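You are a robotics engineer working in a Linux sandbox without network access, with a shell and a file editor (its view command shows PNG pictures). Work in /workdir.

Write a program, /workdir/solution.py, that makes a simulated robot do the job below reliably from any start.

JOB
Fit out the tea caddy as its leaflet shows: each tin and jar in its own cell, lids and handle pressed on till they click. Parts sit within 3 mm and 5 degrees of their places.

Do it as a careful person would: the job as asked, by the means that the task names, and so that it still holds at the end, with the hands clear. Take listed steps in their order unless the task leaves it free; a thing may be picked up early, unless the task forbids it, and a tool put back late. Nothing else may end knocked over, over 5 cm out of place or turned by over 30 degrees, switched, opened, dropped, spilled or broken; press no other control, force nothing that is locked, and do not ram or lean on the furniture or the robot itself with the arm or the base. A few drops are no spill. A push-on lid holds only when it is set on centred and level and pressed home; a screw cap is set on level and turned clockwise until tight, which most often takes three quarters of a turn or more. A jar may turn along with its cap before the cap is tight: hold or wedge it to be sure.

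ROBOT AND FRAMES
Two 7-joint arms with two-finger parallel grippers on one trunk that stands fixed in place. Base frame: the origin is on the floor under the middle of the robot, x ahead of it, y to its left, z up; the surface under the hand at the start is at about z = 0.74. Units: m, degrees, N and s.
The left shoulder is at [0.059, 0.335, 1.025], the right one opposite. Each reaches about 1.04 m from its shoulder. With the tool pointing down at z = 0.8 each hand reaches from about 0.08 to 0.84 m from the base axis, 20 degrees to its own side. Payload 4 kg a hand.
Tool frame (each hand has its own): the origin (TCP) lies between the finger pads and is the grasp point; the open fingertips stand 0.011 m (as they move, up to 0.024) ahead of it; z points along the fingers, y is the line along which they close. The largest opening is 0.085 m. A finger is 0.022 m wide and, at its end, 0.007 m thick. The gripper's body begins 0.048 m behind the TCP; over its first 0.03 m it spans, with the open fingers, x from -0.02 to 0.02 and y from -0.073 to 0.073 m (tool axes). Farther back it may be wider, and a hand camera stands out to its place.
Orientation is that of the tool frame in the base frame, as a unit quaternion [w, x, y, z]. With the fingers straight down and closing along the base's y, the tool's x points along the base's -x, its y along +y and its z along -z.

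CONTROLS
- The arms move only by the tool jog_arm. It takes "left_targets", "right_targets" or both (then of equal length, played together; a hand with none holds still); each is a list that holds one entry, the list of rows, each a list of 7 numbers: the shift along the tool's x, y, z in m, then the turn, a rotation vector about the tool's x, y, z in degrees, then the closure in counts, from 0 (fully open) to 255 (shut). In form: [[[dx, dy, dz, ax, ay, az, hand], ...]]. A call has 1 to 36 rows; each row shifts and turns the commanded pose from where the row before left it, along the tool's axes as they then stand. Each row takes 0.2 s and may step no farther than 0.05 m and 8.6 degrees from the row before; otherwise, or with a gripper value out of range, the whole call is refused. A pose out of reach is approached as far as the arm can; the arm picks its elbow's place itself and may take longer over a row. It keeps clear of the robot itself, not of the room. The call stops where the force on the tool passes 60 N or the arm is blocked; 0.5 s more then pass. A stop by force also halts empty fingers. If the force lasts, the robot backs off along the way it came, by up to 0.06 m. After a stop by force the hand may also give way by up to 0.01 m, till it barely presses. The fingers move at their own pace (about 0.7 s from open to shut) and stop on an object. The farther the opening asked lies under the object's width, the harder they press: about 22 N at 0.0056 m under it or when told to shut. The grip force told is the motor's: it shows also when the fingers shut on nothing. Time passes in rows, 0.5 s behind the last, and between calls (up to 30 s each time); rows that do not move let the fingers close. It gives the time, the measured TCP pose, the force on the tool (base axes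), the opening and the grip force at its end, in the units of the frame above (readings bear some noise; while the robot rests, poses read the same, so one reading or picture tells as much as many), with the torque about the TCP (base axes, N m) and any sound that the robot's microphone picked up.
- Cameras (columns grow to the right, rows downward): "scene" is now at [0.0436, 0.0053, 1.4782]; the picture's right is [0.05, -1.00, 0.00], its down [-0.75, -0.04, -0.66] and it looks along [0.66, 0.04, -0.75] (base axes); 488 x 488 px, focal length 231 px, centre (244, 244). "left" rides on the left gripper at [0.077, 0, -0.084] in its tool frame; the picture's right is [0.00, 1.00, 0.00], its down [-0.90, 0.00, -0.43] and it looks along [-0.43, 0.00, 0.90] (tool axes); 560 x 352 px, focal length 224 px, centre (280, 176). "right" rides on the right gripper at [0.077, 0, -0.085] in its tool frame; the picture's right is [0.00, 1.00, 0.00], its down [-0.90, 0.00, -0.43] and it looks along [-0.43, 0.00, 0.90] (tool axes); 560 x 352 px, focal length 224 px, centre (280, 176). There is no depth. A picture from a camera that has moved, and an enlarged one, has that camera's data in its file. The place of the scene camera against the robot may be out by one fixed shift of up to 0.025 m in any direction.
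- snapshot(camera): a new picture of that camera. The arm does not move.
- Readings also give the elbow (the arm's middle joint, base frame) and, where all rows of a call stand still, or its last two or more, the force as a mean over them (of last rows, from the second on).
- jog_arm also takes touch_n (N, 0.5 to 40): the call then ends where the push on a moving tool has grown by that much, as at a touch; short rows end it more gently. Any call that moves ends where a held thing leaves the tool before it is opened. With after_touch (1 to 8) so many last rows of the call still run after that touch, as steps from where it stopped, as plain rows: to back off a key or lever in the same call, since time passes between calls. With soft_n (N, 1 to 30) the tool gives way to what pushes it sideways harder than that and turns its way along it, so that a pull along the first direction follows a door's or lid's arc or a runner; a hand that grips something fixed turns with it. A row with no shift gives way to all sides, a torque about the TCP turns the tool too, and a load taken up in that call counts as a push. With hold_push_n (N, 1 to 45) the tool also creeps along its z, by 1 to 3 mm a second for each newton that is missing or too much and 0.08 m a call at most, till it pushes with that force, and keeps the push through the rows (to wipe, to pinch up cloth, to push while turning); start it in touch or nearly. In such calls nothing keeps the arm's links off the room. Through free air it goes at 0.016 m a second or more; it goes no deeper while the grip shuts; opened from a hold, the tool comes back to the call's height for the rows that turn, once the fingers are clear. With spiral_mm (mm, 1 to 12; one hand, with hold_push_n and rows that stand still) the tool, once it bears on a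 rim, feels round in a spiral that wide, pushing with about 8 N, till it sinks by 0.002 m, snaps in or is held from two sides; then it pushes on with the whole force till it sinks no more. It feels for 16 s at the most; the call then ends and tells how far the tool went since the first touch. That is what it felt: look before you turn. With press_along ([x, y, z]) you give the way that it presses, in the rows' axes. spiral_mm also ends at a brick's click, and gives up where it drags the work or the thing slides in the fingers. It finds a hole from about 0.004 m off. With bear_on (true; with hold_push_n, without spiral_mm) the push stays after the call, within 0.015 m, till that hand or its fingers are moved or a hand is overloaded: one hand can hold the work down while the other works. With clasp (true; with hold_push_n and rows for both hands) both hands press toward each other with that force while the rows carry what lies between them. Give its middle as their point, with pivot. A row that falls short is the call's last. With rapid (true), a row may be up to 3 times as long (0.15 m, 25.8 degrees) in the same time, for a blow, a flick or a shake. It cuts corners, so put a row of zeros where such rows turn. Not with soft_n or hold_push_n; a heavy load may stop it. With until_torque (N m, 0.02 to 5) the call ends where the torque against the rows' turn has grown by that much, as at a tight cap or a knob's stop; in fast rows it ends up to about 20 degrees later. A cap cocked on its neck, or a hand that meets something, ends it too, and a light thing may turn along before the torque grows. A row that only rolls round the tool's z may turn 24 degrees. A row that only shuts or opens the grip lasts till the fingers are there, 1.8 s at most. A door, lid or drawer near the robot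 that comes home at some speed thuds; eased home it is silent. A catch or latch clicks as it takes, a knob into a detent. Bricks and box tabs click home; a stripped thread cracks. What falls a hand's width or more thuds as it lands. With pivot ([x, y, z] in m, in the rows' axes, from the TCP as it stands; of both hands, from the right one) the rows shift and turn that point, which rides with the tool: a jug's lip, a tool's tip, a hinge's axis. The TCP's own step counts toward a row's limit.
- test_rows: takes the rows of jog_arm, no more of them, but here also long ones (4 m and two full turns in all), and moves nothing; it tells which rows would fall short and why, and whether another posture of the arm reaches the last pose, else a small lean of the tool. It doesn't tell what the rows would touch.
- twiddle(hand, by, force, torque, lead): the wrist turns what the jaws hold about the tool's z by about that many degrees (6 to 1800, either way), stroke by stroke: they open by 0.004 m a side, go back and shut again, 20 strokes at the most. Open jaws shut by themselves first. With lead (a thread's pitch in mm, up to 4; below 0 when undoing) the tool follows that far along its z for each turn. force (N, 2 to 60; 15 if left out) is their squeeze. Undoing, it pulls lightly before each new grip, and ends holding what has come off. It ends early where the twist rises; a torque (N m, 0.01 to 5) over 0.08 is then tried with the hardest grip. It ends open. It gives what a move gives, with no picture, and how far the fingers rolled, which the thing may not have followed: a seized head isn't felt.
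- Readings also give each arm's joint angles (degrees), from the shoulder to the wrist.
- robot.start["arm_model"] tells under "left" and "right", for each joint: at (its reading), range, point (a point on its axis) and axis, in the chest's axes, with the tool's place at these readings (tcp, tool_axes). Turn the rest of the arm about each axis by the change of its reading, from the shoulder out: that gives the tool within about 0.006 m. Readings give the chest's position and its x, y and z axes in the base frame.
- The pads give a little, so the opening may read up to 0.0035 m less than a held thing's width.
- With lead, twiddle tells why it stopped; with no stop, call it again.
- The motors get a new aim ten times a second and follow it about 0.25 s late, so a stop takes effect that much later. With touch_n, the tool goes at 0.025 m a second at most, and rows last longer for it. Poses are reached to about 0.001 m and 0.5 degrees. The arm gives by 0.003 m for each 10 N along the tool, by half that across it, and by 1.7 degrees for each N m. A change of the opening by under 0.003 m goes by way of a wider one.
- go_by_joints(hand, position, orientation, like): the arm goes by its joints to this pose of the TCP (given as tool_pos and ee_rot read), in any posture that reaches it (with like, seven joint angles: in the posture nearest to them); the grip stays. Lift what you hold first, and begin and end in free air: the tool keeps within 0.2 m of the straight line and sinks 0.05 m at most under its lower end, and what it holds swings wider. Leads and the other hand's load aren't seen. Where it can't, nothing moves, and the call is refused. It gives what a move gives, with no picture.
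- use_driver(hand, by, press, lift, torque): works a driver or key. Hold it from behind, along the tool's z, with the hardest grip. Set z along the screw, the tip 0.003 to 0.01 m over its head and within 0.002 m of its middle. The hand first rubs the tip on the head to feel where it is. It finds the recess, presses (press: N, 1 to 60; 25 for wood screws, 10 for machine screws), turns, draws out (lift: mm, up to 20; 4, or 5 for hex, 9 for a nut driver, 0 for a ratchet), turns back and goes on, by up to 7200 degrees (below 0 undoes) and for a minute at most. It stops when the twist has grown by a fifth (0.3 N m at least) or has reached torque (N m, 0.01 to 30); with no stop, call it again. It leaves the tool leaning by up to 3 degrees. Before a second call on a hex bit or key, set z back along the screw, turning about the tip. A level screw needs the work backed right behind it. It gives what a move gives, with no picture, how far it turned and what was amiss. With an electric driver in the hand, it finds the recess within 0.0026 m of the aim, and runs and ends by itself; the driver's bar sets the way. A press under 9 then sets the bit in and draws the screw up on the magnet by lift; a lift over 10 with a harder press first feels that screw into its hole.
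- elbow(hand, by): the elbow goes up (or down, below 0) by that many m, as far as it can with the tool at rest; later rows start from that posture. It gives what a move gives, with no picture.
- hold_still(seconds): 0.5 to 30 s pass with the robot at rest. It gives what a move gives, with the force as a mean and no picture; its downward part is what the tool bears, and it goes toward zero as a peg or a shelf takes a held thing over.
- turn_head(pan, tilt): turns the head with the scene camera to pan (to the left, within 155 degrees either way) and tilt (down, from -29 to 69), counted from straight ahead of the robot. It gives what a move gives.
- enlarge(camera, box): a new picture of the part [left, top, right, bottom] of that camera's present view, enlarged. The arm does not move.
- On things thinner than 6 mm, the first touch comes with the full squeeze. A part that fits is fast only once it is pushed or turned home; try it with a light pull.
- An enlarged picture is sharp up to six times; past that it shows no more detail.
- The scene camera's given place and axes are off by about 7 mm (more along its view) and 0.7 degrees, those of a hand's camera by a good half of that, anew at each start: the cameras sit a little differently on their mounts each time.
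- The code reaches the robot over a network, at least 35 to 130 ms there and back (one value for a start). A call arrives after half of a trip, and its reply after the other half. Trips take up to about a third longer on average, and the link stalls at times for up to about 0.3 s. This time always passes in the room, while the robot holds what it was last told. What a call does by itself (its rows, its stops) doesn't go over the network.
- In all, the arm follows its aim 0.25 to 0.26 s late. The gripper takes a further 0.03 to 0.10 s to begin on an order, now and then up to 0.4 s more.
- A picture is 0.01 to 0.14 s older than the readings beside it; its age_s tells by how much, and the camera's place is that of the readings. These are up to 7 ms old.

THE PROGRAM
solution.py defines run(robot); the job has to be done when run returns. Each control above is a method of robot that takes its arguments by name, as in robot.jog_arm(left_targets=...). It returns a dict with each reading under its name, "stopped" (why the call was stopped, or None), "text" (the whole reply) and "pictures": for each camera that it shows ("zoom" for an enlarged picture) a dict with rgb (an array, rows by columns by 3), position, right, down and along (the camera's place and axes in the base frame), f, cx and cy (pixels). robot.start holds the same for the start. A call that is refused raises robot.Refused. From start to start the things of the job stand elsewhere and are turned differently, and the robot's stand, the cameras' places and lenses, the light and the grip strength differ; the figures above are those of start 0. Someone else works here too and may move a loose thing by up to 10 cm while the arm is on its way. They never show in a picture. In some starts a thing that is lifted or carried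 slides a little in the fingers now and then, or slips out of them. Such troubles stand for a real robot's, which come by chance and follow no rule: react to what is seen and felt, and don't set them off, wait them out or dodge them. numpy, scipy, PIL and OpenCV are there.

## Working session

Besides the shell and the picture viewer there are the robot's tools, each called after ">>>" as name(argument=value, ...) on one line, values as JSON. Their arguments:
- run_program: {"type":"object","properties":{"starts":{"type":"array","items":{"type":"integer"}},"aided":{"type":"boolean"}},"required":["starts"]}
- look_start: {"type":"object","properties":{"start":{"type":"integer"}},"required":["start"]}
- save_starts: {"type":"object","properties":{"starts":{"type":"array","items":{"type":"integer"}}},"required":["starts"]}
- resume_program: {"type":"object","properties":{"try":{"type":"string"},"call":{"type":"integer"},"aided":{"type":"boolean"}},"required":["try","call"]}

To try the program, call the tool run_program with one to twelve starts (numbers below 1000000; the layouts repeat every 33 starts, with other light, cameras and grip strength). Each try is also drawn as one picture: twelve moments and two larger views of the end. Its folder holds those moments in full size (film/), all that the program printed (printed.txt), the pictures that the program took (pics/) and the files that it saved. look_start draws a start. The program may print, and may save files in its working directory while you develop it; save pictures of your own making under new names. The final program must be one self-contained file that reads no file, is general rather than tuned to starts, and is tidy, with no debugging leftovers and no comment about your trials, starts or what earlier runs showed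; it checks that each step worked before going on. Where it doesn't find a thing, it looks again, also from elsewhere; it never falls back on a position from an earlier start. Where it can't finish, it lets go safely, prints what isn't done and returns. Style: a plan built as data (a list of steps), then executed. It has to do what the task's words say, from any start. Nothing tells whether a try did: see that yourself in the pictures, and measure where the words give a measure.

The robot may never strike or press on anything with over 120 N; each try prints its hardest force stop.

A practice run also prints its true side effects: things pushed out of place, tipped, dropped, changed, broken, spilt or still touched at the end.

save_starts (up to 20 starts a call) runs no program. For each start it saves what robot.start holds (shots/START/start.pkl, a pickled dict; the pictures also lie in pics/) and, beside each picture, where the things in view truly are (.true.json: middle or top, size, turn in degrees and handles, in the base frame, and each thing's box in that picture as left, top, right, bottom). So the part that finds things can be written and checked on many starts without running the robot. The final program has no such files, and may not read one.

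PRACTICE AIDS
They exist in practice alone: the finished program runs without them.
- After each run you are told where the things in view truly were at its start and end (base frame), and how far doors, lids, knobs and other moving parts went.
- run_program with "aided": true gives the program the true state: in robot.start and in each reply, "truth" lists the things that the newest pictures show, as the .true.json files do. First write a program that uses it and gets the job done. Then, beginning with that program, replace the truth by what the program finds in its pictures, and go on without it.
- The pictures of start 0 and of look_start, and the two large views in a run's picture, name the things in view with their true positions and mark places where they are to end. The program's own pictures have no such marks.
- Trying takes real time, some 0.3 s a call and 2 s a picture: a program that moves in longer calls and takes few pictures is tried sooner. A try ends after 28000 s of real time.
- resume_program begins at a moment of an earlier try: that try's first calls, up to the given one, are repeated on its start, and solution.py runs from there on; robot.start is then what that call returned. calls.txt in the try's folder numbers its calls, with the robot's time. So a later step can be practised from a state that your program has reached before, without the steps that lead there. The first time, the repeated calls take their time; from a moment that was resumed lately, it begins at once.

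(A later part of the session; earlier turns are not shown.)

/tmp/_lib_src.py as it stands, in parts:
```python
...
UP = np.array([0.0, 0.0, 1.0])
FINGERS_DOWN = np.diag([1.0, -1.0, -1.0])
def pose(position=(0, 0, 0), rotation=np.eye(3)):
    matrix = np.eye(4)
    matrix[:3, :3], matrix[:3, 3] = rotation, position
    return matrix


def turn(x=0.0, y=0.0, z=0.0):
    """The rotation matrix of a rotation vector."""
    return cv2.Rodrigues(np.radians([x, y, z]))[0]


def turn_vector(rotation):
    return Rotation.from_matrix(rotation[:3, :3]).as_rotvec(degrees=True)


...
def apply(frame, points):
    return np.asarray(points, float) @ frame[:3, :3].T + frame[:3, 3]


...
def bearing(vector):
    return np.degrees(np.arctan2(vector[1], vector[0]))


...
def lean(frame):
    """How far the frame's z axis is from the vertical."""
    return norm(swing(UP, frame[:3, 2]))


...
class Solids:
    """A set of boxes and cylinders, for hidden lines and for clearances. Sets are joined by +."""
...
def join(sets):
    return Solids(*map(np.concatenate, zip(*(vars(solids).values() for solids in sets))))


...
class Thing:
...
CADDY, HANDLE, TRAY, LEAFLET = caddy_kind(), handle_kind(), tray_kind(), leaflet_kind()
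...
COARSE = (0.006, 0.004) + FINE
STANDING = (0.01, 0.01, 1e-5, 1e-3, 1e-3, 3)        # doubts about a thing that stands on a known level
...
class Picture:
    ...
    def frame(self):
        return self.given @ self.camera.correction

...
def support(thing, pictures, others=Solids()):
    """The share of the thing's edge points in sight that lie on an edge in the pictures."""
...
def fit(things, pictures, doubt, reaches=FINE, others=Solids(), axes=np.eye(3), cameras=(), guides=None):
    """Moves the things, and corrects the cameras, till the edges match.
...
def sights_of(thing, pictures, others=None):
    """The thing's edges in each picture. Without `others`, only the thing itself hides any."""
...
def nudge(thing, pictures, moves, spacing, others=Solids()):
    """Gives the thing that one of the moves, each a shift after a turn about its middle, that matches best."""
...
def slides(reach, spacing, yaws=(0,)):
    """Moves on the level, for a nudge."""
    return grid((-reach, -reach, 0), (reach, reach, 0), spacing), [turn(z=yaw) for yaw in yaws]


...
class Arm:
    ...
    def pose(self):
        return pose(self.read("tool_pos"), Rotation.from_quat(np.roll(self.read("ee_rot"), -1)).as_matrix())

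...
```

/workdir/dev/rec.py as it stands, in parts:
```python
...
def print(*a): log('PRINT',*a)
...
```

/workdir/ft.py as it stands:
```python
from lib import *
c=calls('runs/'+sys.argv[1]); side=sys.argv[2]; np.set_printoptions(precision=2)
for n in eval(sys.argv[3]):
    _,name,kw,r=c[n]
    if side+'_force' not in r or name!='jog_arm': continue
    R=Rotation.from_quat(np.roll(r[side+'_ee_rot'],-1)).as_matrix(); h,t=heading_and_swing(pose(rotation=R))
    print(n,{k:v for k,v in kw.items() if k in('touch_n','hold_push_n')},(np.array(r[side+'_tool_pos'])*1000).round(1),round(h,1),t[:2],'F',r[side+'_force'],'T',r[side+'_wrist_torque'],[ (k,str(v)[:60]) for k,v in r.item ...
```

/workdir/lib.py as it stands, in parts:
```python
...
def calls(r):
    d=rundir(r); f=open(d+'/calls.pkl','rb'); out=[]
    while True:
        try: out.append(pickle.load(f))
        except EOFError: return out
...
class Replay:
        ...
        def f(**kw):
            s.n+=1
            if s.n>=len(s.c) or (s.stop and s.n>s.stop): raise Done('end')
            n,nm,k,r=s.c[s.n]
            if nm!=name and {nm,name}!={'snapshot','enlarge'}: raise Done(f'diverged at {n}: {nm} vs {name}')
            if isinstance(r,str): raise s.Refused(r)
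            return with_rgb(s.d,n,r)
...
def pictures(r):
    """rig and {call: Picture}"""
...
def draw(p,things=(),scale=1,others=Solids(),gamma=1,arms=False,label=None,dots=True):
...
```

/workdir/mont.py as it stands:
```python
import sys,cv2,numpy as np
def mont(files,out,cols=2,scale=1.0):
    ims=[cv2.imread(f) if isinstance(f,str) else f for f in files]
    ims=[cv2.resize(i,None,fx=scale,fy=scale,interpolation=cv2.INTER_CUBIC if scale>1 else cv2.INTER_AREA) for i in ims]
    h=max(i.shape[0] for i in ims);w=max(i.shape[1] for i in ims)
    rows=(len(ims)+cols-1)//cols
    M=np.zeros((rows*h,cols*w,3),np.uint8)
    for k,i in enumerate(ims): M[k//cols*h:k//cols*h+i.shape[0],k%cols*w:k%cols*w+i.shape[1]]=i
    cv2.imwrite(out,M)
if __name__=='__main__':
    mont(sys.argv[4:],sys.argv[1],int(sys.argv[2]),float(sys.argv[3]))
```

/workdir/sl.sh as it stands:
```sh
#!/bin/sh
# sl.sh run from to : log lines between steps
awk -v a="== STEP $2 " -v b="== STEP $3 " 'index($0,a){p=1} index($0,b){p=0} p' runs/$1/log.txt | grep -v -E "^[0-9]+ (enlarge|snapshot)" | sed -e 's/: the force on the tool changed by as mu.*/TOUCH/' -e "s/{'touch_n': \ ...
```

View /workdir/v/a.png

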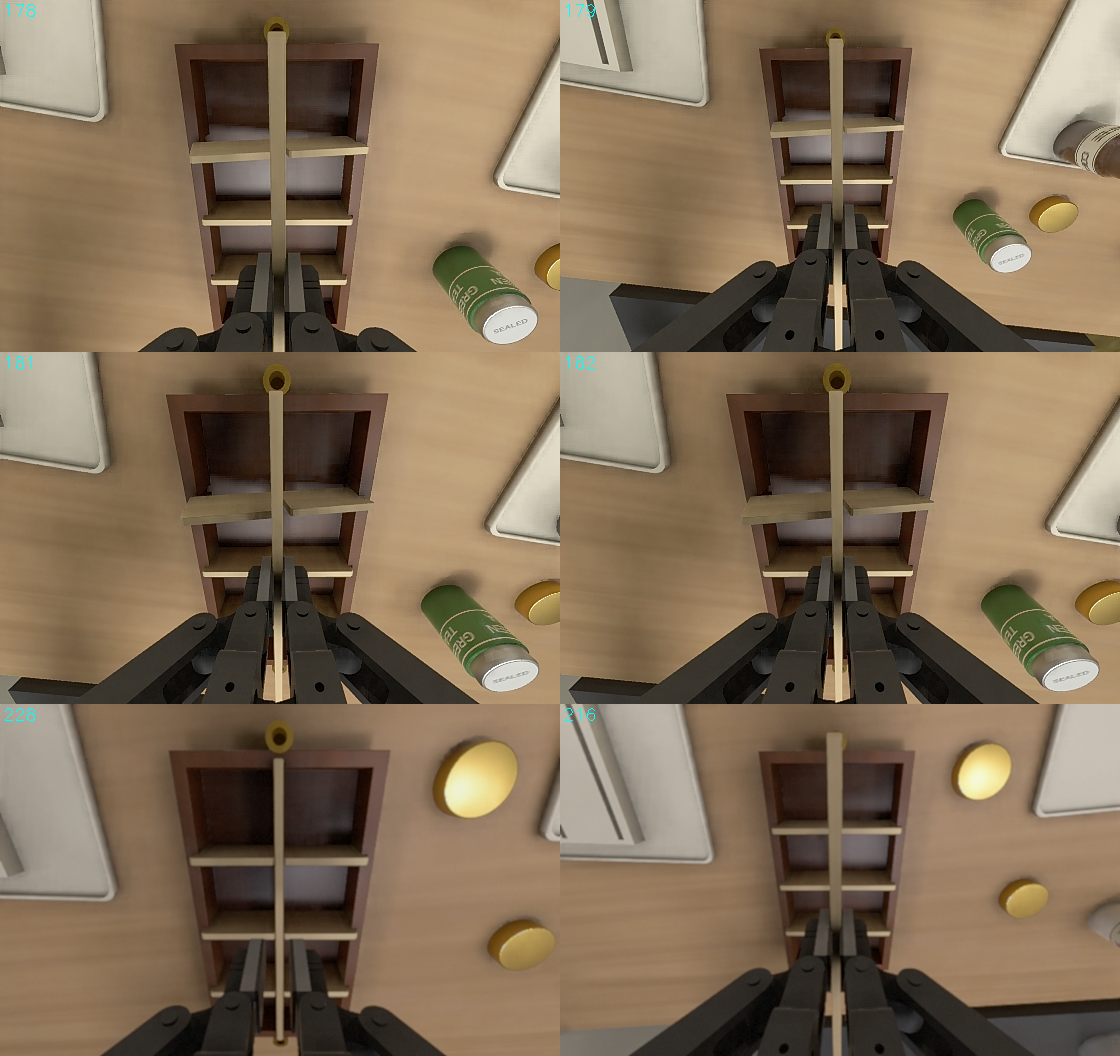

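```bash
cd /workdir; cat > tr.py <<'E'
# changes of the true state over a run
from lib import *
c=calls('runs/'+sys.argv[1]); pat=sys.argv[2]; lo,hi=map(int,sys.argv[3:5]); last=None
for n,name,kw,r in c[lo:hi]:
    if isinstance(r,dict) and r.get('pictures') and r.get('truth'):
        cur=sorted((tuple(x['centre']),x['yaw'],x['tilt']) for x in r['truth'] if pat in x['name'])
        if cur!=last: print(n,cur)
        last=cur
E
python tr.py 015_start0 short 40 185; ./sl.sh 015_start0 0 2 | grep -v "M \(long\|handle\|caddy\)" | cut -c1-125 | sed -n '12,32p;46,70p'
```

```text
45 [((0.605, 0.35, 0.766), 0.0, 0), ((0.605, 0.41, 0.766), 0.0, 0), ((0.605, 0.47, 0.766), 0.0, 0)]
59 [((0.527, 0.122, 0.882), -80.0, 0), ((0.605, 0.41, 0.766), 0.0, 0), ((0.605, 0.47, 0.766), 0.0, 0)]
63 [((0.526, 0.122, 0.815), -80.0, 0), ((0.605, 0.41, 0.766), 0.0, 0), ((0.605, 0.47, 0.766), 0.0, 0)]
78 [((0.527, 0.122, 0.789), -81.0, 12), ((0.605, 0.41, 0.766), 0.0, 0), ((0.605, 0.47, 0.766), 0.0, 0)]
95 [((0.468, 0.114, 0.882), -80.0, 0), ((0.527, 0.122, 0.789), -81.0, 12), ((0.605, 0.47, 0.766), 0.0, 0)]
99 [((0.468, 0.113, 0.815), -80.0, 0), ((0.527, 0.122, 0.789), -81.0, 12), ((0.605, 0.47, 0.766), 0.0, 0)]
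108 [((0.469, 0.114, 0.77), -80.0, 0), ((0.527, 0.122, 0.789), -80.0, 12), ((0.605, 0.47, 0.766), 0.0, 0)]
126 [((0.409, 0.107, 0.877), -81.0, 0), ((0.469, 0.114, 0.77), -80.0, 0), ((0.527, 0.122, 0.789), -80.0, 12)]
129 [((0.408, 0.105, 0.814), -81.0, 1), ((0.469, 0.114, 0.77), -80.0, 0), ((0.527, 0.122, 0.789), -80.0, 12)]
130 [((0.408, 0.105, 0.815), -81.0, 1), ((0.469, 0.114, 0.77), -80.0, 0), ((0.527, 0.122, 0.789), -80.0, 12)]
138 [((0.41, 0.103, 0.77), -80.0, 0), ((0.469, 0.114, 0.77), -80.0, 0), ((0.527, 0.122, 0.789), -80.0, 12)]
181 [((0.41, 0.103, 0.77), -80.0, 0), ((0.469, 0.114, 0.77), -80.0, 0), ((0.527, 0.122, 0.789), -81.0, 12)]
50 89.0 jog l 8 t4 [0.6044 0.3482 0.7917] F [0.0 0.2 0.0] w 0.0217 
51 90.0 jog l 1 [0.6043 0.3481 0.7917] F [0.3 -0.3 -0.5] w 0.0217 
52 91.1 jog l 1 [0.6044 0.3497 0.7917] F [0.0 3.2 0.3] w 0.0053 
53 92.5 jog l 4 [0.6035 0.3497 0.8217] F [0.5 -0.4 0.4] w 0.0046 
54 93.9 jog l 4 [0.6044 0.3484 0.8522] F [-0.2 0.4 0.6] w 0.0046 
55 94.7 jog l 1 [0.6024 0.3481 0.8899] F [-0.3 0.3 -0.4] w 0.0046 
57 97.5 jog l 11 [0.5257 0.1226 0.9061] F [1.2 0.4 -0.9] w 0.0046 
58 98.3 jog l 1 [0.5261 0.1225 0.9074] F [-0.8 1.2 0.3] w 0.0046 
 M held short divider True [0.96 0.93] d [ 0.5 -0.9 0. ] [ 0.4 0.1 -0. ] err [-0.6 -0.4 -0.4] yaw -0.4 lean 0.6/0
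61 99.9 jog l 2 [0.526 0.1224 0.8392] F [-0.1 0.5 0.6] w 0.0046 
62 100.7 jog l 1 [0.526 0.1227 0.8406] F [-0.7 0.5 -0.2] w 0.0046 
 M held short divider True [0.96 1.0] d [-0.5 -0.9 0. ] [-1.6 0.3 0. ] err [ 0.1 -1.3 -0.1] yaw -0.4 lean 1.7/0
65 102.0 jog l 1 [0.5266 0.1242 0.8312] F [-0.1 0.7 0.5] w 0.0046 
66 102.8 jog l 1 [0.5267 0.1244 0.8316] F [-0.5 0.1 -0.4] w 0.0046 
67 104.3 jog l 8 t2 [0.5265 0.1237 0.8275] F [-1.5 0.3 -0.2] w 0.0046 TOUCH
68 109.8 jog l 25 push2 [0.5266 0.1232 0.8248] F [-2.1 -3.0 2.9] w 0.0051 
69 111.1 jog l 3 t2 [0.5266 0.1237 0.8241] F [-0.9 -1.6 -0.8] w 0.005 TOUCH
70 116.7 jog l 25 push2 [0.5267 0.1228 0.8229] F [-0.6 -1.9 0.7] w 0.0052 
71 117.8 jog l 2 t2 [0.5267 0.1228 0.823] F [-0.3 -1.1 0.8] w 0.0045 TOUCH
72 123.4 jog l 25 push2 [0.5266 0.1227 0.8225] F [0.0 -2.0 1.7] w 0.0052 
73 124.4 jog l 2 t2 [0.5266 0.1222 0.8212] F [-0.7 -3.1 3.4] w 0.0047 
86 139.1 jog l 8 t4 [0.6062 0.409 0.7924] F [-0.2 -0.1 -0.3] w 0.0219 
87 139.8 jog l 1 [0.6064 0.409 0.7929] F [-0.3 -0.7 0.1] w 0.0219 
88 140.8 jog l 1 [0.6064 0.4094 0.7929] F [0.6 1.1 -0.4] w 0.0051 
89 142.3 jog l 4 [0.6054 0.4089 0.8221] F [-0.6 -0.8 0.1] w 0.0051 
90 143.7 jog l 4 [0.6063 0.4102 0.8506] F [-0.7 0.0 0.9] w 0.0049 
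91 144.5 jog l 1 [0.6069 0.4105 0.8903] F [-0.4 -0.5 0.5] w 0.0049 
93 147.3 jog l 11 [0.4679 0.1118 0.9089] F [-0.8 -0.5 0.0] w 0.0049 
94 148.1 jog l 1 [0.468 0.1118 0.9087] F [0.6 -0.7 0.2] w 0.0049 
 M held short divider True [0.92 0.92] d [-0. 0.3 -0.3] [-0.7 -0.1 -0.1] err [-0.1 -1.5 -0.6] yaw -0.4 lean 0.5/0
97 149.6 jog l 2 [0.4685 0.1113 0.8416] F [-0.5 -0.4 0.1] w 0.0049 
98 150.4 jog l 1 [0.4683 0.1113 0.8417] F [-0.2 -0.1 -0.1] w 0.0049 
 M held short divider True [0.96 0.96] d [-0.3 -0.1 -0. ] [-0.3 -0. 0. ] err [-0.1 -1. -0.6] yaw -0.4 lean 0.5/0
101 151.7 jog l 1 [0.4678 0.1109 0.8325] F [0.0 0.8 0.9] w 0.0049 
102 152.5 jog l 1 [0.4677 0.1111 0.8329] F [-0.1 -0.3 -1.0] w 0.0049 
103 154.7 jog l 8 t2 [0.4679 0.1116 0.8217] F [-0.1 0.6 -0.4] w 0.0049 
104 158.5 jog l 19 t7 [0.4689 0.1122 0.7968] F [-0.5 -0.2 0.6] w 0.0049 )TOUCH
105 159.4 jog l 1 [0.4677 0.1122 0.7971] F [-0.6 0.2 0.3] w 0.012 
106 161.2 jog l 6 [0.4674 0.1121 0.8375] F [-0.5 1.4 0.4] w 0.012 
107 162.2 jog l 2 [0.4676 0.1119 0.8782] F [-0.5 -0.4 0.2] w 0.012 
 M short divider True [0.96 1.0] d [0.5 0.9 0.1] [-0. -0. 0.] err [-0.3 -0.6 0. ] yaw -0.4 lean 0.0/0
```

```bash
cd /workdir; cat > t13.py <<'E'
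from lib import *
rec=[]
for s in range(4):
    c=calls(f'runs/015_start{s}'); last={}
    for n,name,kw,r in c:
        if not isinstance(r,dict) or 'left_tool_pos' not in r: continue
        P={a:pose(r[a+'_tool_pos'],Rotation.from_quat(np.roll(r[a+'_ee_rot'],-1)).as_matrix()) for a in('left','right')}
        if name=='jog_arm' and not r['stopped'] and 'hold_push_n' not in kw and not last.get('stop'):
            a='left' if 'left_targets' in kw else 'right'; T=last[a].copy()
            for row in kw[a+'_targets'][0]: T=T@pose(row[:3],turn(*row[3:6]))
            d=(T-last[a])[:3,3]*1000; e=(P[a]-T)[:3,3]*1000
            if abs(r[a+'_grip_width']-last['w'][a])<.001: rec.append((norm(d),*d,*e,*turn_vector(P[a]@inv(T)),'touch_n' in kw))
        last=dict(P,stop=r.get('stopped') or 'hold_push_n' in kw,w={a:r[a+'_grip_width'] for a in P})
rec=np.array(rec)
for lo,hi in zip([0,.3,.6,1,2,4,8,16,35,100],[.3,.6,1,2,4,8,16,35,100,1000]):
    m=(rec[:,0]>=lo)&(rec[:,0]<hi)
    if m.any(): print(lo,hi,m.sum(),'rms',np.sqrt((rec[m,4:10]**2).mean(0)).round(2))
m=(rec[:,0]<2.5)&(rec[:,0]>.2); print(rec[m][:25,1:7].round(1))
E
python t13.py; for s in 1 2 3; do ./sl.sh 015_start$s 0 3 | grep -E "t2|push|t7|STEP" | cut -c1-70; done
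```

```text
0 0.3 67 rms [0.33 0.27 0.42 0.08 0.11 0.1 ]
0.3 0.6 52 rms [0.54 0.57 0.43 0.15 0.19 0.2 ]
0.6 1 58 rms [0.68 0.71 0.64 0.19 0.2  0.15]
1 2 26 rms [0.74 0.72 0.65 0.24 0.24 0.22]
2 4 8 rms [0.58 0.79 1.16 0.1  0.19 0.1 ]
4 8 12 rms [0.48 0.54 0.61 0.12 0.21 0.15]
8 16 88 rms [0.6  0.8  1.35 0.17 0.14 0.16]
16 35 141 rms [0.76 0.67 0.78 0.17 0.14 0.22]
35 100 227 rms [0.95 0.93 1.03 0.17 0.15 0.15]
100 1000 328 rms [1.45 1.31 1.5  0.2  0.22 0.2 ]
[[-0.2  0.2  0.   0.2  1.  -0.1]
 [ 0.1  1.   0.   0.3  0.8  0.2]
 [-0.8 -0.  -0.1  0.1  1.1 -0.8]
 [ 0.2 -0.2  0.6  0.2  0.1  0.7]
 [-0.1  0.2  0.2  0.1  0.1  1.2]
 [-0.1 -0.4  0.2  0.2  0.6  0.2]
 [ 0.1  0.2  0.   0.  -0.2 -0.2]
 [ 0.3  0.2  0.3 -0.4 -0.   0.1]
 [ 0.4 -0.1  1.2  0.6  0.6  1.3]
 [ 0.5 -1.3  0.7  0.1 -0.5 -0.7]
 [ 0.6  0.2 -0.1  0.4  0.2 -0. ]
 [-0.3 -0.1 -0.2 -0.6  0.8 -0.5]
 [-0.   0.3 -0.2  1.1 -0.3 -0.9]
 [ 0.1 -0.2  0.2  0.2  0.2  0.5]
 [-0.5  0.3 -1.5  0.1  0.1 -0.3]
 [ 0.  -1.1  0.3  0.1  0.4 -0.5]
 [-0.7  0.2 -2.   0.6 -0.2  1.7]
 [ 0.3  0.1  0.3  0.6  0.4 -0.2]
 [ 0.2  0.  -1.3  0.3 -0.8  0.2]
 [ 0.   0.2 -0.  -0.5 -0.3 -0.2]
 [-0.2  0.5  0.1 -0.9  0.7 -0. ]
 [ 0.6  0.2 -0.2  0.2 -0.1  0. ]
 [-0.1 -0.2 -0.   0.2 -0.1 -0.7]
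 [ 0.6  0.  -0.5 -0.9 -0.1  0.1]
 [ 0.4 -0.4 -0.1  0.6 -0.9 -0.2]]
== STEP 0 short divider call 53 t 94.4 cpu 33
80 128.4 jog l 8 t2 [0.5662 0.0392 0.8262] F [1.1 0.6 -0.1] w 0.0049 T
81 134.0 jog l 25 push2 [0.5666 0.04 0.8132] F [0.0 1.1 0.1] w 0.0049 
82 137.1 jog l 16 t7 [0.5662 0.0395 0.7956] F [0.9 2.4 0.4] w 0.0049 )
== STEP 1 short divider call 86 t 141.0 cpu 35
110 165.8 jog l 8 t2 [0.5108 0.0612 0.8221] F [0.6 0.2 -0.6] w 0.0051 
111 169.8 jog l 19 t7 [0.5115 0.062 0.796] F [-0.6 0.4 0.7] w 0.0051 )
== STEP 2 short divider call 115 t 173.5 cpu 37
139 197.4 jog l 8 t2 [0.4541 0.0795 0.8261] F [-1.1 -0.1 -0.3] w 0.004
140 203.0 jog l 25 push2 [0.4544 0.0796 0.8104] F [-0.5 -0.3 0.6] w 0.
141 205.8 jog l 14 t7 [0.4544 0.0797 0.7959] F [-0.2 -0.9 0.8] w 0.004
== STEP 0 short divider call 44 t 66.8 cpu 23
68 105.7 jog l 8 t2 [0.3975 0.0592 0.8252] F [-0.8 0.6 0.0] w 0.0045 T
69 111.2 jog l 25 push2 [0.3975 0.0596 0.8097] F [-0.8 0.6 0.1] w 0.00
70 113.9 jog l 15 t7 [0.3973 0.0587 0.7954] F [-0.3 -0.1 1.1] w 0.0045
== STEP 1 short divider call 74 t 117.7 cpu 25
100 143.7 jog l 8 t2 [0.4555 0.066 0.8151] F [-0.6 -1.0 -0.4] w 0.0048
101 147.3 jog l 19 t7 [0.4561 0.0653 0.7957] F [0.9 0.4 0.1] w 0.0048 
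== STEP 2 short divider call 105 t 151.2 cpu 27
129 176.7 jog l 8 t2 [0.515 0.0695 0.8183] F [0.1 0.2 -0.2] w 0.0049 
130 180.3 jog l 19 t7 [0.5151 0.0695 0.796] F [-0.1 1.1 1.6] w 0.0049 
== STEP 0 short divider call 85 t 134.9 cpu 36
111 165.4 jog l 8 t2 [0.5302 0.1375 0.8267] F [-0.4 -0.3 -0.6] w 0.004
112 171.0 jog l 25 push2 [0.5303 0.1375 0.8133] F [-0.2 -0.7 1.0] w 0.
113 174.0 jog l 15 t7 [0.53 0.1378 0.7957] F [-0.3 0.2 0.1] w 0.0048 )
== STEP 1 short divider call 117 t 177.8 cpu 38
142 203.0 jog l 8 t2 [0.4712 0.1401 0.8123] F [-0.5 0.7 -0.1] w 0.005 
143 206.0 jog l 19 t7 [0.4715 0.1393 0.7955] F [0.1 -1.2 0.7] w 0.005 
== STEP 2 short divider call 147 t 209.8 cpu 39
170 233.4 jog l 8 t2 [0.4126 0.1448 0.819] F [0.5 0.2 -1.4] w 0.0047 
171 237.2 jog l 19 t7 [0.4123 0.1457 0.7948] F [0.2 -0.5 0.7] w 0.0047
```

```bash
cd /workdir; cat > holds.py <<'E'
# true place of the held thing in the tool frame at each picture
from lib import *
np.set_printoptions(precision=0)
for run in sys.argv[1:]:
    c=calls('runs/'+run); rd={}; out=[]; cur={}; truthnow=None
    for n,name,kw,r in c:
        if not isinstance(r,dict): continue
        rd.update(r)
        if r.get('pictures') and r.get('truth'): truthnow=r['truth']
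        for a in('left','right'):
            T=pose(rd[a+'_tool_pos'],Rotation.from_quat(np.roll(rd[a+'_ee_rot'],-1)).as_matrix())
            rows=kw.get(a+'_targets'); closed=rows[0][-1][6]==255 if rows else a in cur
            def rel():
                x=min((x for x in truthnow if 'caddy' not in x['name']),key=lambda x:norm(np.array(x['centre'])-T[:3,3]+UP*.01))
                return x['name'][:9],apply(inv(T),x['centre'])*1000,x['tilt'],lean(T@pose(rotation=FINGERS_DOWN))
            if closed and a not in cur:
                nm,p,t,l=rel(); cur[a]=[nm,p,t,l,[],n]
            elif closed and r.get('pictures') and r.get('truth') and rd[a+'_grip_width']>.002:
                nm,p,t,l=rel(); d=p-cur[a][1]
                if nm==cur[a][0] and (norm(d[[0,2]])>1.8 or abs(abs(t-cur[a][2])-abs(l-cur[a][3]))>2): cur[a][4].append(f'{n}:{d[[0,2]]}t{t}'); cur[a][1:4]=p,t,l
            elif not closed and a in cur:
                x=cur.pop(a); out.append(f'{x[0]}@{x[5]} '+' '.join(x[4]))
            if a in cur and rows and rd[a+'_grip_width']<.002 and 'DROP' not in ''.join(cur[a][4]): cur[a][4].append(f'DROP{n}')
    print(run,'|'.join(out+[f'{x[0]}@{x[5]} '+' '.join(x[4]) for x in cur.values()]))
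E
python holds.py 015_start{0,1,2,3}; ./sl.sh 015_start3 5 6 | grep -v "M \(lid\|caddy\)" | head -24 | cut -c1-140; python tr.py 015_start3 green 250 482 | head
```

```text
015_start0 short div@52 |short div@88 |short div@119 126:[-1.  3.]t0|long divi@151 |long divi@172 225:[1. 6.]t5 254:[2. 2.]t13 282:[3. 7.]t23|black tea@318 346:[-2. -1.]t2 352:[ 2. -0.]t23 369:[ 3. -6.]t16|green tea@421 |mint tea @453 |lemon tea@482 488:[-2.  2.]t0
015_start1 short div@66 |short div@97 |short div@125 |long divi@158 |long divi@182 DROP182|long divi@223 DROP223
015_start2 short div@55 |short div@86 |short div@115 |long divi@147 |long divi@245 |black tea@278 |green tea@307 |mint tea @339 |lemon tea@369 |tin lid@398 |tin lid@427 |coffee ja@459 |tin lid@487 |coffee ja@515 |cocoa jar@545 |sugar jar@573 |honey jar@602 
015_start3 short div@98 |short div@128 |short div@157 |long divi@188 |long divi@209 |black tea@242 |green tea@273 DROP275
== STEP 5 green tea call 260 t 355.0 cpu 50
261 356.2 jog r 1 [0.5564 0.0957 0.9192] F [0.1 0.3 0.1] w 0.0555 
263 361.4 jog r 22 [0.358 -0.4783 1.0704] F [0.1 0.0 0.3] w 0.0555 
264 363.4 jog l 1 [0.3592 0.4803 1.0707] F [0.4 0.0 -0.4] w 0.0623 
266 366.6 jog l 12 [0.6753 0.0796 0.9242] F [-0.3 0.3 -0.9] w 0.0623 
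 M green tea True [0.81 0.81] d [-0.7 0.1 0. ] [-0. -0. -0.] err [-1. -0.4 -0.5] yaw 0.0 lean 0.0/0
268 367.8 jog l 2 [0.6744 0.0795 0.853] F [0.6 -0.4 0.0] w 0.0623 
 M green tea True [0.79 0.79] d [0.2 0.6 0. ] [-0. -0. 0.] err [-0.7 0.2 -0.5] yaw 0.0 lean 0.0/0
270 368.9 jog l 1 [0.676 0.0807 0.8419] F [0.1 -0.6 -0.7] w 0.0623 
271 371.0 jog l 8 t4 [0.6764 0.08 0.8131] F [0.4 -0.5 0.2] w 0.0623 
272 371.8 jog l 1 [0.6765 0.0801 0.8136] F [0.5 -0.8 -0.1] w 0.0623 
273 373.5 jog l 1 [0.6763 0.0801 0.8137] F [-0.1 -0.2 1.1] w 0.0486 
274 374.9 jog l 4 [0.6767 0.0801 0.8431] F [-0.5 -0.7 0.0] w 0.0486 
275 377.4 jog l 4 [0.6763 0.08 0.8712] F [-0.1 0.0 0.6] w 0.0 : the held thing left the tool; the comman 
!! TROUBLE the left arm was stopped: stopped in row 4 (left hand): the held thing left the tool; the commanded pose is now the measured one
PRINT green tea: the left arm was stopped: stopped in row 4 (left hand): the held thing left the tool; the commanded pose is now the measure
276 378.1 jog l 7 [0.6761 0.0801 0.8707] F [0.7 -0.3 -0.2] w 0.0 : the held thing left the tool; the comman 
!! TROUBLE the left arm was stopped: stopped in row 1 (left hand): the held thing left the tool; the commanded pose is now the measured one
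PRINT green tea: the left arm was stopped: stopped in row 1 (left hand): the held thing left the tool; the commanded pose is now the measure
277 380.1 jog l 7 [0.6766 0.0799 0.9321] F [-0.3 -0.3 0.4] w 0.0 
279 383.4 jog l 12 [0.3594 0.4808 1.0699] F [0.6 -0.5 -0.3] w 0.0 
 M sugar True [0.73 0.5] d [ 0.2 2.1 -0. ] [-0. -0. -0.] err [-0.9 1.4 -0.2] yaw 0.0 lean 0.0/0
 M coffee True [0.9 0.91] d [-0.1 -0. -0. ] [-0. -0. -0.] err [-1.2 0.4 -0.3] yaw 0.0 lean 0.0/0
 M lemon tea True [0.79 0.8] d [ 0.2 0.5 -0. ] [ 0. -0. -0.] err [-1.4 -0.2 -0.5] yaw 0.0 lean 0.0/0
251 [((0.677, 0.08, 0.782), 39.0, 0)]
280 [((0.706, 0.135, 0.765), -27.0, 90)]
```

```bash
cd /workdir; ./sl.sh 015_start2 5 6 | tail -n 22 | cut -c1-125;  ./sl.sh 015_start2 9 10 | tail -n 22 | cut -c1-125; python tr.py 015_start2 green 300 700; python tr.py 015_start2 long 130 265; grep -E "^   D|M  handle" runs/015_start2/log.txt | sed -n 6,16p | cut -c1-120
```

```text
304 384.0 jog r 1 [0.8773 -0.3213 0.8402] F [0.6 -0.2 0.6] w 0.0622 
305 386.3 jog r 8 t4 [0.8919 -0.3115 0.8146] F [0.4 0.2 0.5] w 0.0622 
306 387.1 jog r 1 [0.892 -0.3116 0.815] F [0.1 0.8 0.5] w 0.0622 
307 388.6 jog r 1 [0.892 -0.3117 0.815] F [-0.4 0.8 1.2] w 0.0486 
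308 390.0 jog r 4 [0.8924 -0.3122 0.8456] F [0.4 -0.8 -1.0] w 0.0486 
309 391.4 jog r 4 [0.8928 -0.3118 0.8746] F [-0.2 -0.3 -1.1] w 0.0486 
310 392.2 jog r 1 [0.892 -0.3109 0.9157] F [-0.2 0.4 -3.3] w 0.0486 
312 397.7 jog r 24 [0.4317 0.0931 0.9416] F [-0.2 -0.6 -1.1] w 0.0486 
 M caddy True [0.92 0.92] d [ 0.1 -0.3 0. ] [-0. 0. -0.] err [ 1.1 0.9 -0.1] yaw -0.5 lean 0.0/0
 M held green tea True [0.76 0.78] d [-0. 0.2 1.3] [-0.1 -0.1 -0. ] err [0.4 0.1 1.4] yaw 0.0 lean 0.1/0
315 399.9 jog r 2 [0.4328 0.0893 0.8752] F [0.7 -1.6 -0.7] w 0.0486 
 M caddy True [0.95 0.95] d [0. 0.1 0. ] [-0. 0. 0.1] err [ 1.1 1.1 -0.1] yaw -0.5 lean 0.0/0
 M held green tea True [0.76 0.71] d [0. 0.1 1. ] [-0. -0. -0.] err [-0.4 0.3 2. ] yaw 0.0 lean 0.2/0
318 401.1 jog r 1 [0.4328 0.0898 0.8661] F [0.4 0.3 -0.6] w 0.0486 
319 401.9 jog r 1 [0.4329 0.0896 0.8662] F [0.0 0.5 -1.4] w 0.0486 
320 405.1 jog r 13 t2 [0.4339 0.0908 0.8474] F [-0.5 0.1 -0.3] w 0.0486 
321 408.6 jog r 19 t5 [0.4331 0.0918 0.825] F [-0.1 -0.1 0.2] w 0.0486 d)TOUCH
322 409.6 jog r 1 [0.4331 0.0918 0.8249] F [-1.1 0.3 -0.5] w 0.0557 
323 411.5 jog r 6 [0.4334 0.0912 0.8654] F [0.0 -0.9 0.1] w 0.0557 
324 413.2 jog r 2 [0.4342 0.0915 0.9046] F [0.9 0.0 -0.4] w 0.0557 
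 M caddy True [0.96 0.94] d [-0.1 0.1 0. ] [-0. 0. 0.1] err [ 1. 1.2 -0.1] yaw -0.4 lean 0.0/0
 M green tea True [0.66 1.0] d [ 1.5 1.8 -1. ] [ 0. -0. -0.] err [ 0.3 1.4 -1.5] yaw 0.0 lean 0.0/0
426 529.1 jog l 1 [0.4656 -0.2322 0.764] F [-0.1 0.1 0.6] w 0.0646 
427 530.8 jog l 1 [0.4656 -0.2322 0.7641] F [-0.6 -0.8 1.7] w 0.0501 
428 532.2 jog l 4 [0.4664 -0.2314 0.794] F [-0.3 -0.5 -1.1] w 0.0501 
429 533.6 jog l 4 [0.4662 -0.2318 0.8246] F [0.3 0.5 -1.9] w 0.0501 
430 534.4 jog l 1 [0.4639 -0.2323 0.8652] F [-0.2 -0.3 -0.7] w 0.0501 
432 537.5 jog l 8 [0.4247 0.0946 0.9382] F [1.0 0.4 0.5] w 0.0501 
 M caddy True [1.0 1.0] d [-0. 0.2 0. ] [-0. 0. 0.] err [ 0.2 0.1 -0.1] yaw -0.5 lean 0.0/0
 M green tea True [0.94 0.94] d [-0.6 0.1 -0. ] [ 0. -0. 0.] err [-1.2 0.5 -1.5] yaw 0.0 lean 0.0/0
 M held lid True [0.9 0.92] d [ 0.5 -0.1 0.7] [ 0.1 -1. 0. ] err [-0.3 -0.6 0.4] yaw 0.0 lean 1.3/0
435 539.0 jog l 2 [0.4244 0.0956 0.8688] F [0.1 1.5 0.3] w 0.0501 
 M caddy True [0.99 0.99] d [0.1 0.1 0. ] [-0. -0. 0.] err [ 0.3 0.1 -0.1] yaw -0.5 lean 0.0/0
 M green tea True [0.72 0.7] d [-0.5 -0.1 0. ] [-0. -0. -0.] err [-1.6 0.4 -1.5] yaw 0.0 lean 0.0/0
 M held lid True [0.9 0.86] d [-0.1 -0.1 1. ] [ 0.1 -0.8 0. ] err [-0.1 -0.6 0.9] yaw 0.0 lean 0.7/1
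438 540.2 jog l 1 [0.4248 0.0956 0.8593] F [0.5 -0.6 0.5] w 0.0501 
439 541.8 jog l 1 [0.4229 0.0968 0.8589] F [0.0 0.2 0.2] w 0.0501 
440 544.0 jog l 8 t2 [0.4229 0.0963 0.8484] F [-0.7 0.5 0.0] w 0.0501 
441 545.9 jog l 9 t14 [0.4222 0.0961 0.8461] F [-0.6 0.2 1.6] w 0.0501 TOUCH
442 546.8 jog l 1 [0.4224 0.0961 0.846] F [0.1 0.1 0.3] w 0.0569 
443 548.6 jog l 6 [0.4233 0.0963 0.8864] F [-0.4 0.7 -0.7] w 0.0569 
444 549.6 jog l 2 [0.4239 0.0967 0.925] F [-0.3 -0.1 0.2] w 0.0569 
 M caddy True [1.0 1.0] d [-0.1 -0.2 0. ] [-0. -0. -0.1] err [ 0.2 -0.1 -0.1] yaw -0.5 lean 0.0/0
 M lid True [0.84 0.93] d [-2. 0.1 -1. ] [ 0. -0.4 0. ] err [-0.6 -0.6 -1.4] yaw 0.0 lean 0.4/0
301 [((0.901, -0.31, 0.782), 6.0, 0)]
313 [((0.423, 0.097, 0.908), 132.0, 0)]
316 [((0.425, 0.093, 0.842), 132.0, 0)]
325 [((0.425, 0.095, 0.792), 132.0, 0)]
445 [((0.422, 0.096, 0.792), 132.0, 0)]
134 [((0.699, 0.41, 0.766), -90.0, 0)]
153 [((0.625, 0.41, 0.813), -81.0, 0)]
161 [((0.627, 0.41, 0.781), -82.0, 0)]
251 [((0.455, 0.068, 0.891), 5.0, 0)]
254 [((0.453, 0.068, 0.833), 6.0, 6)]
263 [((0.455, 0.067, 0.77), 5.0, 0)]
   M  handle True [0.69, 0.69] d [0.3 1.2 0. ] [ 0.  0. -0.] 
   M  handle False [0.1, 0.29] d [0. 0. 0.] [0. 0. 0.] 
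   D [] lost ['handle']
   D [] lost ['handle']
   D [] lost ['handle']
   D [] lost ['handle']
   D [] lost ['handle']
   D [] lost ['handle']
   D [] lost ['handle']
   D [] lost ['handle']
   D [] lost ['handle']
```

```bash
cd /workdir; ./sl.sh 015_start2 3 4 | sed -n 1,36p | cut -c1-110; python - <<'E'
from lib import *
rig,P=pictures('runs/015_start2')
ks=[n for n in P if 130<n<180]; print(ks)
sel=[ks[1],ks[3],ks[4]]+[n for n in ks if P[n].camera.name=='scene'][-1:]+[7,10]
ims=[cv2.resize(draw(P[n],gamma=.8),(448,282) if P[n].camera.name!='scene' else (448,448)) for n in sel if n in P]
cv2.imwrite('v/a.png',np.vstack([np.hstack(ims[:3]),np.hstack((ims[3:]*3)[:3])]))
E
```

```text
== STEP 3 long divider call 134 t 184.1 cpu 29
135 189.8 jog l 1 [0.5158 0.0694 0.8768] F [-0.2 0.4 -0.1] w 0.0181 
137 196.1 jog l 28 [0.682 0.3027 0.8681] F [1.0 0.0 0.0] w 0.0181 
138 196.9 jog l 1 [0.6813 0.3038 0.8511] F [0.2 -0.3 0.0] w 0.0181 
 M handle True [0.69 0.69] d [0.3 1.2 0. ] [ 0. 0. -0.] 
 M long divider True [0.9 0.91] d [-0.6 -0.9 -0. ] [-0. -0. -0.1] err [-0.9 -1.5 -0.1] yaw -0.2 lean 0.0/0
140 199.4 jog l 2 [0.6011 0.3096 0.8684] F [0.4 -0.6 0.6] w 0.0181 
141 200.4 jog l 2 [0.6088 0.3619 0.8662] F [0.6 -0.1 -1.0] w 0.0181 
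142 201.6 jog l 3 [0.688 0.3666 0.8186] F [0.0 0.0 -0.4] w 0.0181 
 M long divider True [0.93 0.93] d [0.2 0. 0. ] [ 0. -0. -0.] err [-0.7 -1.5 -0.1] yaw -0.2 lean 0.0/0
144 202.6 jog l 1 [0.6911 0.3731 0.8113] F [0.5 0.2 -0.7] w 0.0181 
145 204.8 jog l 8 t4 [0.696 0.3948 0.7908] F [0.3 0.6 0.0] w 0.0181 
146 205.6 jog l 1 [0.6959 0.3946 0.791] F [-0.3 -0.2 0.2] w 0.0181 
147 206.8 jog l 1 [0.6955 0.3947 0.7914] F [1.0 -0.4 1.6] w 0.0055 
148 208.5 jog l 4 [0.6963 0.3946 0.8161] F [0.7 0.3 -0.4] w 0.0047 
149 210.3 jog l 6 [0.6559 0.4038 0.8158] F [-0.2 -0.4 -0.4] w 0.0047 
150 211.9 jog l 5 [0.6369 0.4077 0.8413] F [-0.1 0.1 -0.8] w 0.0047 
152 213.6 jog l 5 [0.6271 0.3946 0.8384] F [0.2 -0.1 -0.4] w 0.0047 
 M held long divider True [1.0 0.95] d [-0.2 -0.1 -0. ] [-0.1 -0. 0. ] err [-0.2 -1.7 -0.2] yaw -0.2 lean 0.3/
154 214.7 jog l 1 [0.6275 0.3954 0.8157] F [0.5 -0.2 0.8] w 0.0047 
155 217.1 jog l 11 t2 [0.6294 0.3949 0.8064] F [-0.1 0.2 -0.2] w 0.0047 TOUCH
156 218.1 jog l 1 [0.6293 0.3948 0.8064] F [-0.5 -0.3 -0.3] w 0.0121 
157 219.8 jog l 6 [0.6283 0.3963 0.8471] F [0.2 -0.2 0.3] w 0.0121 
158 220.9 jog l 1 [0.6285 0.3958 0.8473] F [0.1 -0.5 0.0] w 0.0181 
160 227.4 jog l 29 [0.6322 0.3786 0.9171] F [-0.6 0.6 0.0] w 0.0181 
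 M handle False [0.1 0.29] d [0. 0. 0.] [0. 0. 0.] 
 M long divider True [0.93 0.88] d [0. 1.8 0. ] [-0. -0. -0.1] err [ 0.2 0.5 -0.1] yaw 0.3 lean 0.1/0
!! TROUBLE the handle is not where it was
PRINT long divider: the handle is not where it was
162 229.7 jog l 7 [0.6315 0.3781 0.9773] F [-0.5 0.9 0.5] w 0.0181 
164 234.0 jog l 18 [0.3608 0.4798 1.0702] F [0.0 0.2 0.0] w 0.0181 
 M caddy True [0.97 0.97] d [ 0. 0.2 -0. ] [-0. -0. -0.] err [ 0.3 0.3 -0.1] yaw -0.5 lean 0.0/0
 M mint tea True [0.68 0.68] d [-0. 0. -0.] [ 0. -0. 0.] err [ 0.5 0.8 -0.5] yaw 0.0 lean 0.0/0
 M lid True [0.99 0.99] d [-0. 0. 0.] [-0. -0. 0.] err [-0.2 0.5 -0.4] yaw 0.0 lean 0.0/0
 M lid True [0.98 0.98] d [-0. 0. 0.] [-0. -0. 0.] err [-0.8 0.7 -0.4] yaw 0.0 lean 0.0/0
 M cocoa True [0.89 0.89] d [ 0. 0.1 -0. ] [-0. -0. -0.] err [-0.2 0.6 -0.3] yaw 0.0 lean 0.0/0
[134, 139, 143, 153, 161, 165, 166, 167, 168, 169, 170, 173, 176]
```

View /workdir/v/a.png

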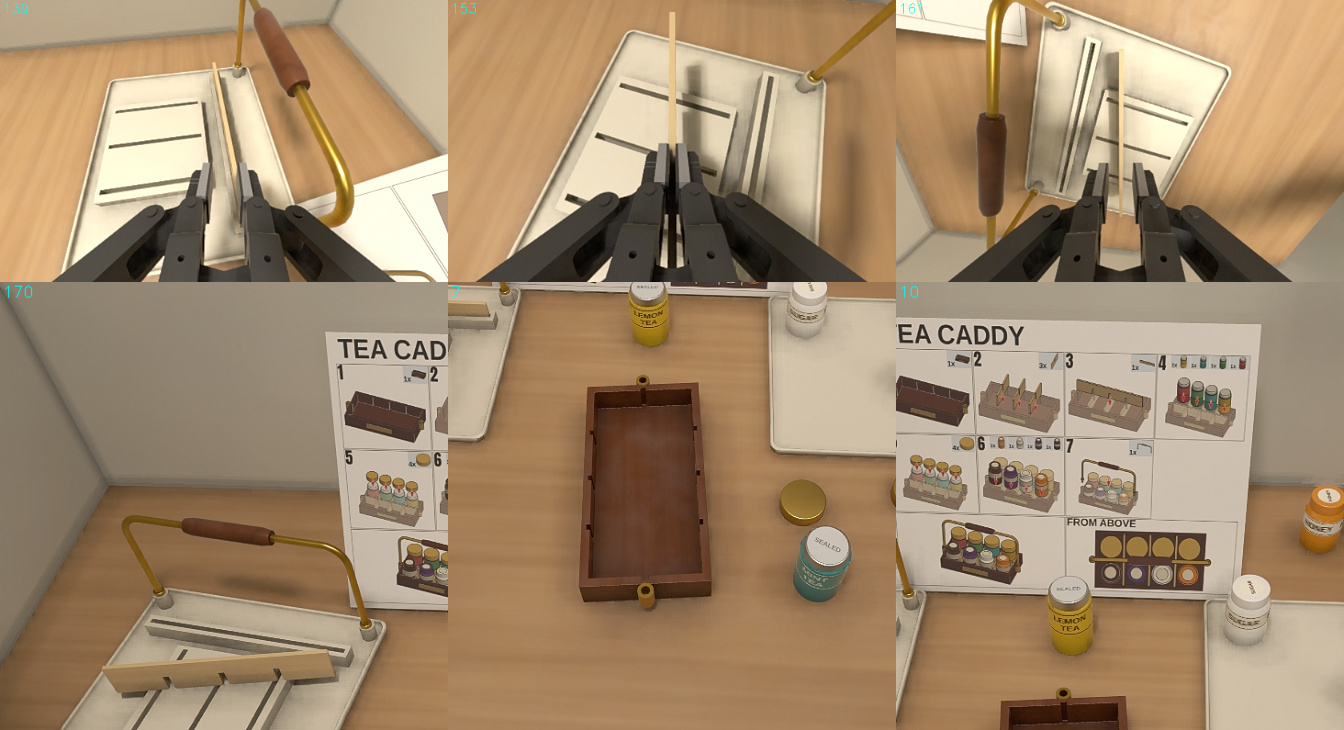

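```bash
cd /workdir; cat > t14.py <<'E'
from lib import *
def load(run):
    rig,P=pictures('runs/'+run); f=sorted(glob.glob(f'runs/{run}/state*.pkl'),key=lambda f:int(f.split('state')[1][:-4]))[0]; st=pickle.load(open(f,'rb'))
    for c,(a,b) in zip((rig.left.camera,rig.right.camera,rig.head),st['cams']): c.correction,c.white=a,b
    return rig,P,st
if __name__=='__main__':
  for run,lo,hi in (('015_start2',100,171),('015_start0',110,205),('015_start1',140,200),('015_start3',150,215)):
    rig,P,st=load(run); f0=st['world']['trays'][1][3]
    for n,p in P.items():
        if lo<n<hi:
            t=Thing('t',TRAY,f0)
            if sum(len(x[1]) for x in sights_of(t,[p],Solids()))<20: continue
            nudge(t,[p],slides(.06,.004,range(-30,31,2)),.004); fit([t],[p],STANDING,COARSE)
            if support(t,[p])>.5: print(run,n,((t.frame-f0)[:2,3]*1000).round(1),round(bearing(t.frame[:,0])-bearing(f0[:,0]),1),round(support(t,[p]),2))
E
python t14.py; python ft.py 015_start2 left "range(144,153)"; python ft.py 015_start0 left "range(149,157)"
```

```text
015_start2 109 [13.3  5.3] -0.2 0.64
015_start2 111 [8.2 3.6] 0.1 0.65
015_start2 139 [8.3 3.2] 0.2 0.92
015_start2 143 [ 7.5 -4.7] -0.0 0.81
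015_start2 153 [ 8.1 10.3] -9.0 0.77
015_start2 161 [ 8.7 12.1] -9.0 0.91
015_start2 166 [-0.   8.3] -9.0 0.93
015_start2 167 [3.7 7.6] -9.0 0.94
015_start2 169 [3.8 7.7] -9.0 0.8
015_start2 170 [5.9 6.7] -8.2 0.81
015_start0 113 [0.4 2.9] 0.0 0.67
015_start0 115 [-2.   2.9] 0.1 0.65
015_start0 126 [-3.5 -9. ] -0.2 0.6
015_start0 138 [ -0. -11.] -0.2 0.55
015_start0 143 [ 1. -3.] -0.0 0.71
015_start0 147 [-0.2 -1.7] 0.0 0.84
015_start0 157 [-2.6  1.1] -0.2 0.88
015_start0 166 [0.1 3.9] -0.1 0.94
015_start0 168 [-0.4  4.6] -0.2 0.62
015_start0 178 [ 0.2 -0.2] -0.3 0.55
015_start0 179 [-0.2 -0. ] -0.1 0.75
015_start0 181 [0.4 0.2] -0.2 0.55
015_start0 182 [ 0.7 -0. ] -0.3 0.55
015_start0 198 [-8.5 -0.5] -0.2 0.83
015_start0 199 [-4.8 -0.6] -0.2 0.93
015_start0 201 [-8.8  3. ] -0.1 0.8
015_start0 202 [-8.3 -0.5] -0.1 0.9
015_start1 150 [-0.1 -5. ] 0.0 0.87
015_start1 154 [-0.8 -4.3] 0.0 0.92
015_start1 165 [-1.5 -4.4] 0.1 0.67
015_start1 175 [-0.4  4. ] 0.1 0.9
015_start1 178 [-0.4  1.7] 0.2 0.93
015_start1 191 [-3.8  0.1] 0.0 0.97
015_start1 192 [-3.9 -4.9] 0.0 0.97
015_start1 194 [-7.8  0. ] -0.0 0.9
015_start1 195 [-3.8 -0.1] 0.0 0.71
015_start3 151 [ 7.6 -0.1] -0.0 0.66
015_start3 153 [ 7.3 -3.4] -0.1 0.7
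015_start3 163 [ 6.7 -3.6] -0.1 0.62
015_start3 164 [-0.1 -3.9] -0.1 0.65
015_start3 175 [ 8.  -3.7] -0.1 0.65
015_start3 180 [ 6.9 -0.3] 0.0 0.98
015_start3 184 [ 4.1 -1.5] -0.5 0.8
015_start3 195 [5.7 4.8] -7.1 0.62
015_start3 203 [7. 7.] -7.1 0.95
015_start3 205 [6.4 7.3] -7.1 0.86
144 {} [691.1 373.1 811.3] 77.7 [ 46.75 -10.09] F [0.5, 0.2, -0.7] T [0.0, -0.01, -0.01] []
145 {'touch_n': 4} [696.  394.8 790.8] 77.8 [ 46.86 -10.53] F [0.3, 0.6, 0.0] T [0.0, 0.01, 0.02] []
146 {} [695.9 394.6 791. ] 77.8 [ 46.86 -10.53] F [-0.3, -0.2, 0.2] T [0.01, 0.0, 0.02] [('left_mean force', '[0.0, -0.2, 0.01]'), ('right_mean force', '[-0.1, -0.08, -0.1]')]
147 {} [695.5 394.7 791.4] 79.6 [47.01 -9.22] F [1.0, -0.4, 1.6] T [-0.03, -0.03, 0.93] [('left_mean force', '[0.23, -0.55, 0.63]'), ('right_mean force', '[0.13, 0.04, -0.02]')]
148 {} [696.3 394.6 816.1] 77.6 [ 47.01 -10.66] F [0.7, 0.3, -0.4] T [0.0, 0.01, -0.02] []
149 {} [655.9 403.8 815.8] 77.8 [46.94 -9.87] F [-0.2, -0.4, -0.4] T [-0.01, 0.01, -0.03] []
150 {} [636.9 407.7 841.3] 77.9 [47.07 -9.77] F [-0.1, 0.1, -0.8] T [-0.04, 0.01, 0.04] []
152 {} [627.1 394.6 838.4] 98.9 [47.12  7.17] F [0.2, -0.1, -0.4] T [0.0, 0.0, 0.03] []
149 {'touch_n': 4} [697.6 392.3 790.6] 81.0 [55.36 -8.59] F [-0.2, 0.6, -0.1] T [0.0, -0.01, -0.01] []
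150 {} [697.5 392.  790.5] 81.0 [55.36 -8.59] F [0.1, -0.1, 0.2] T [-0.01, 0.09, 0.01] [('left_mean force', '[0.18, -0.04, 0.22]'), ('right_mean force', '[0.0, 0.13, 0.11]')]
151 {} [697.2 392.4 790.5] 81.7 [55.4  -7.89] F [1.0, -0.1, -0.3] T [-0.01, 0.03, 0.72] [('left_mean force', '[0.71, 0.33, 0.32]'), ('right_mean force', '[0.02, -0.12, -0.07]')]
152 {} [696.8 391.4 814.8] 80.4 [55.27 -9.19] F [-0.9, 1.1, -1.0] T [-0.02, 0.03, 0.01] []
153 {} [657.1 397.3 814.9] 80.9 [55.22 -8.88] F [0.3, 0.4, -0.5] T [-0.01, 0.0, 0.0] []
154 {} [638.8 400.6 840.8] 81.0 [55.13 -8.73] F [-0.1, -0.2, -0.7] T [-0.01, -0.05, -0.02] []
156 {} [628.3 393.9 837. ] 99.1 [55.53  8.66] F [-0.4, 0.3, -1.1] T [0.01, 0.04, 0.04] []
```

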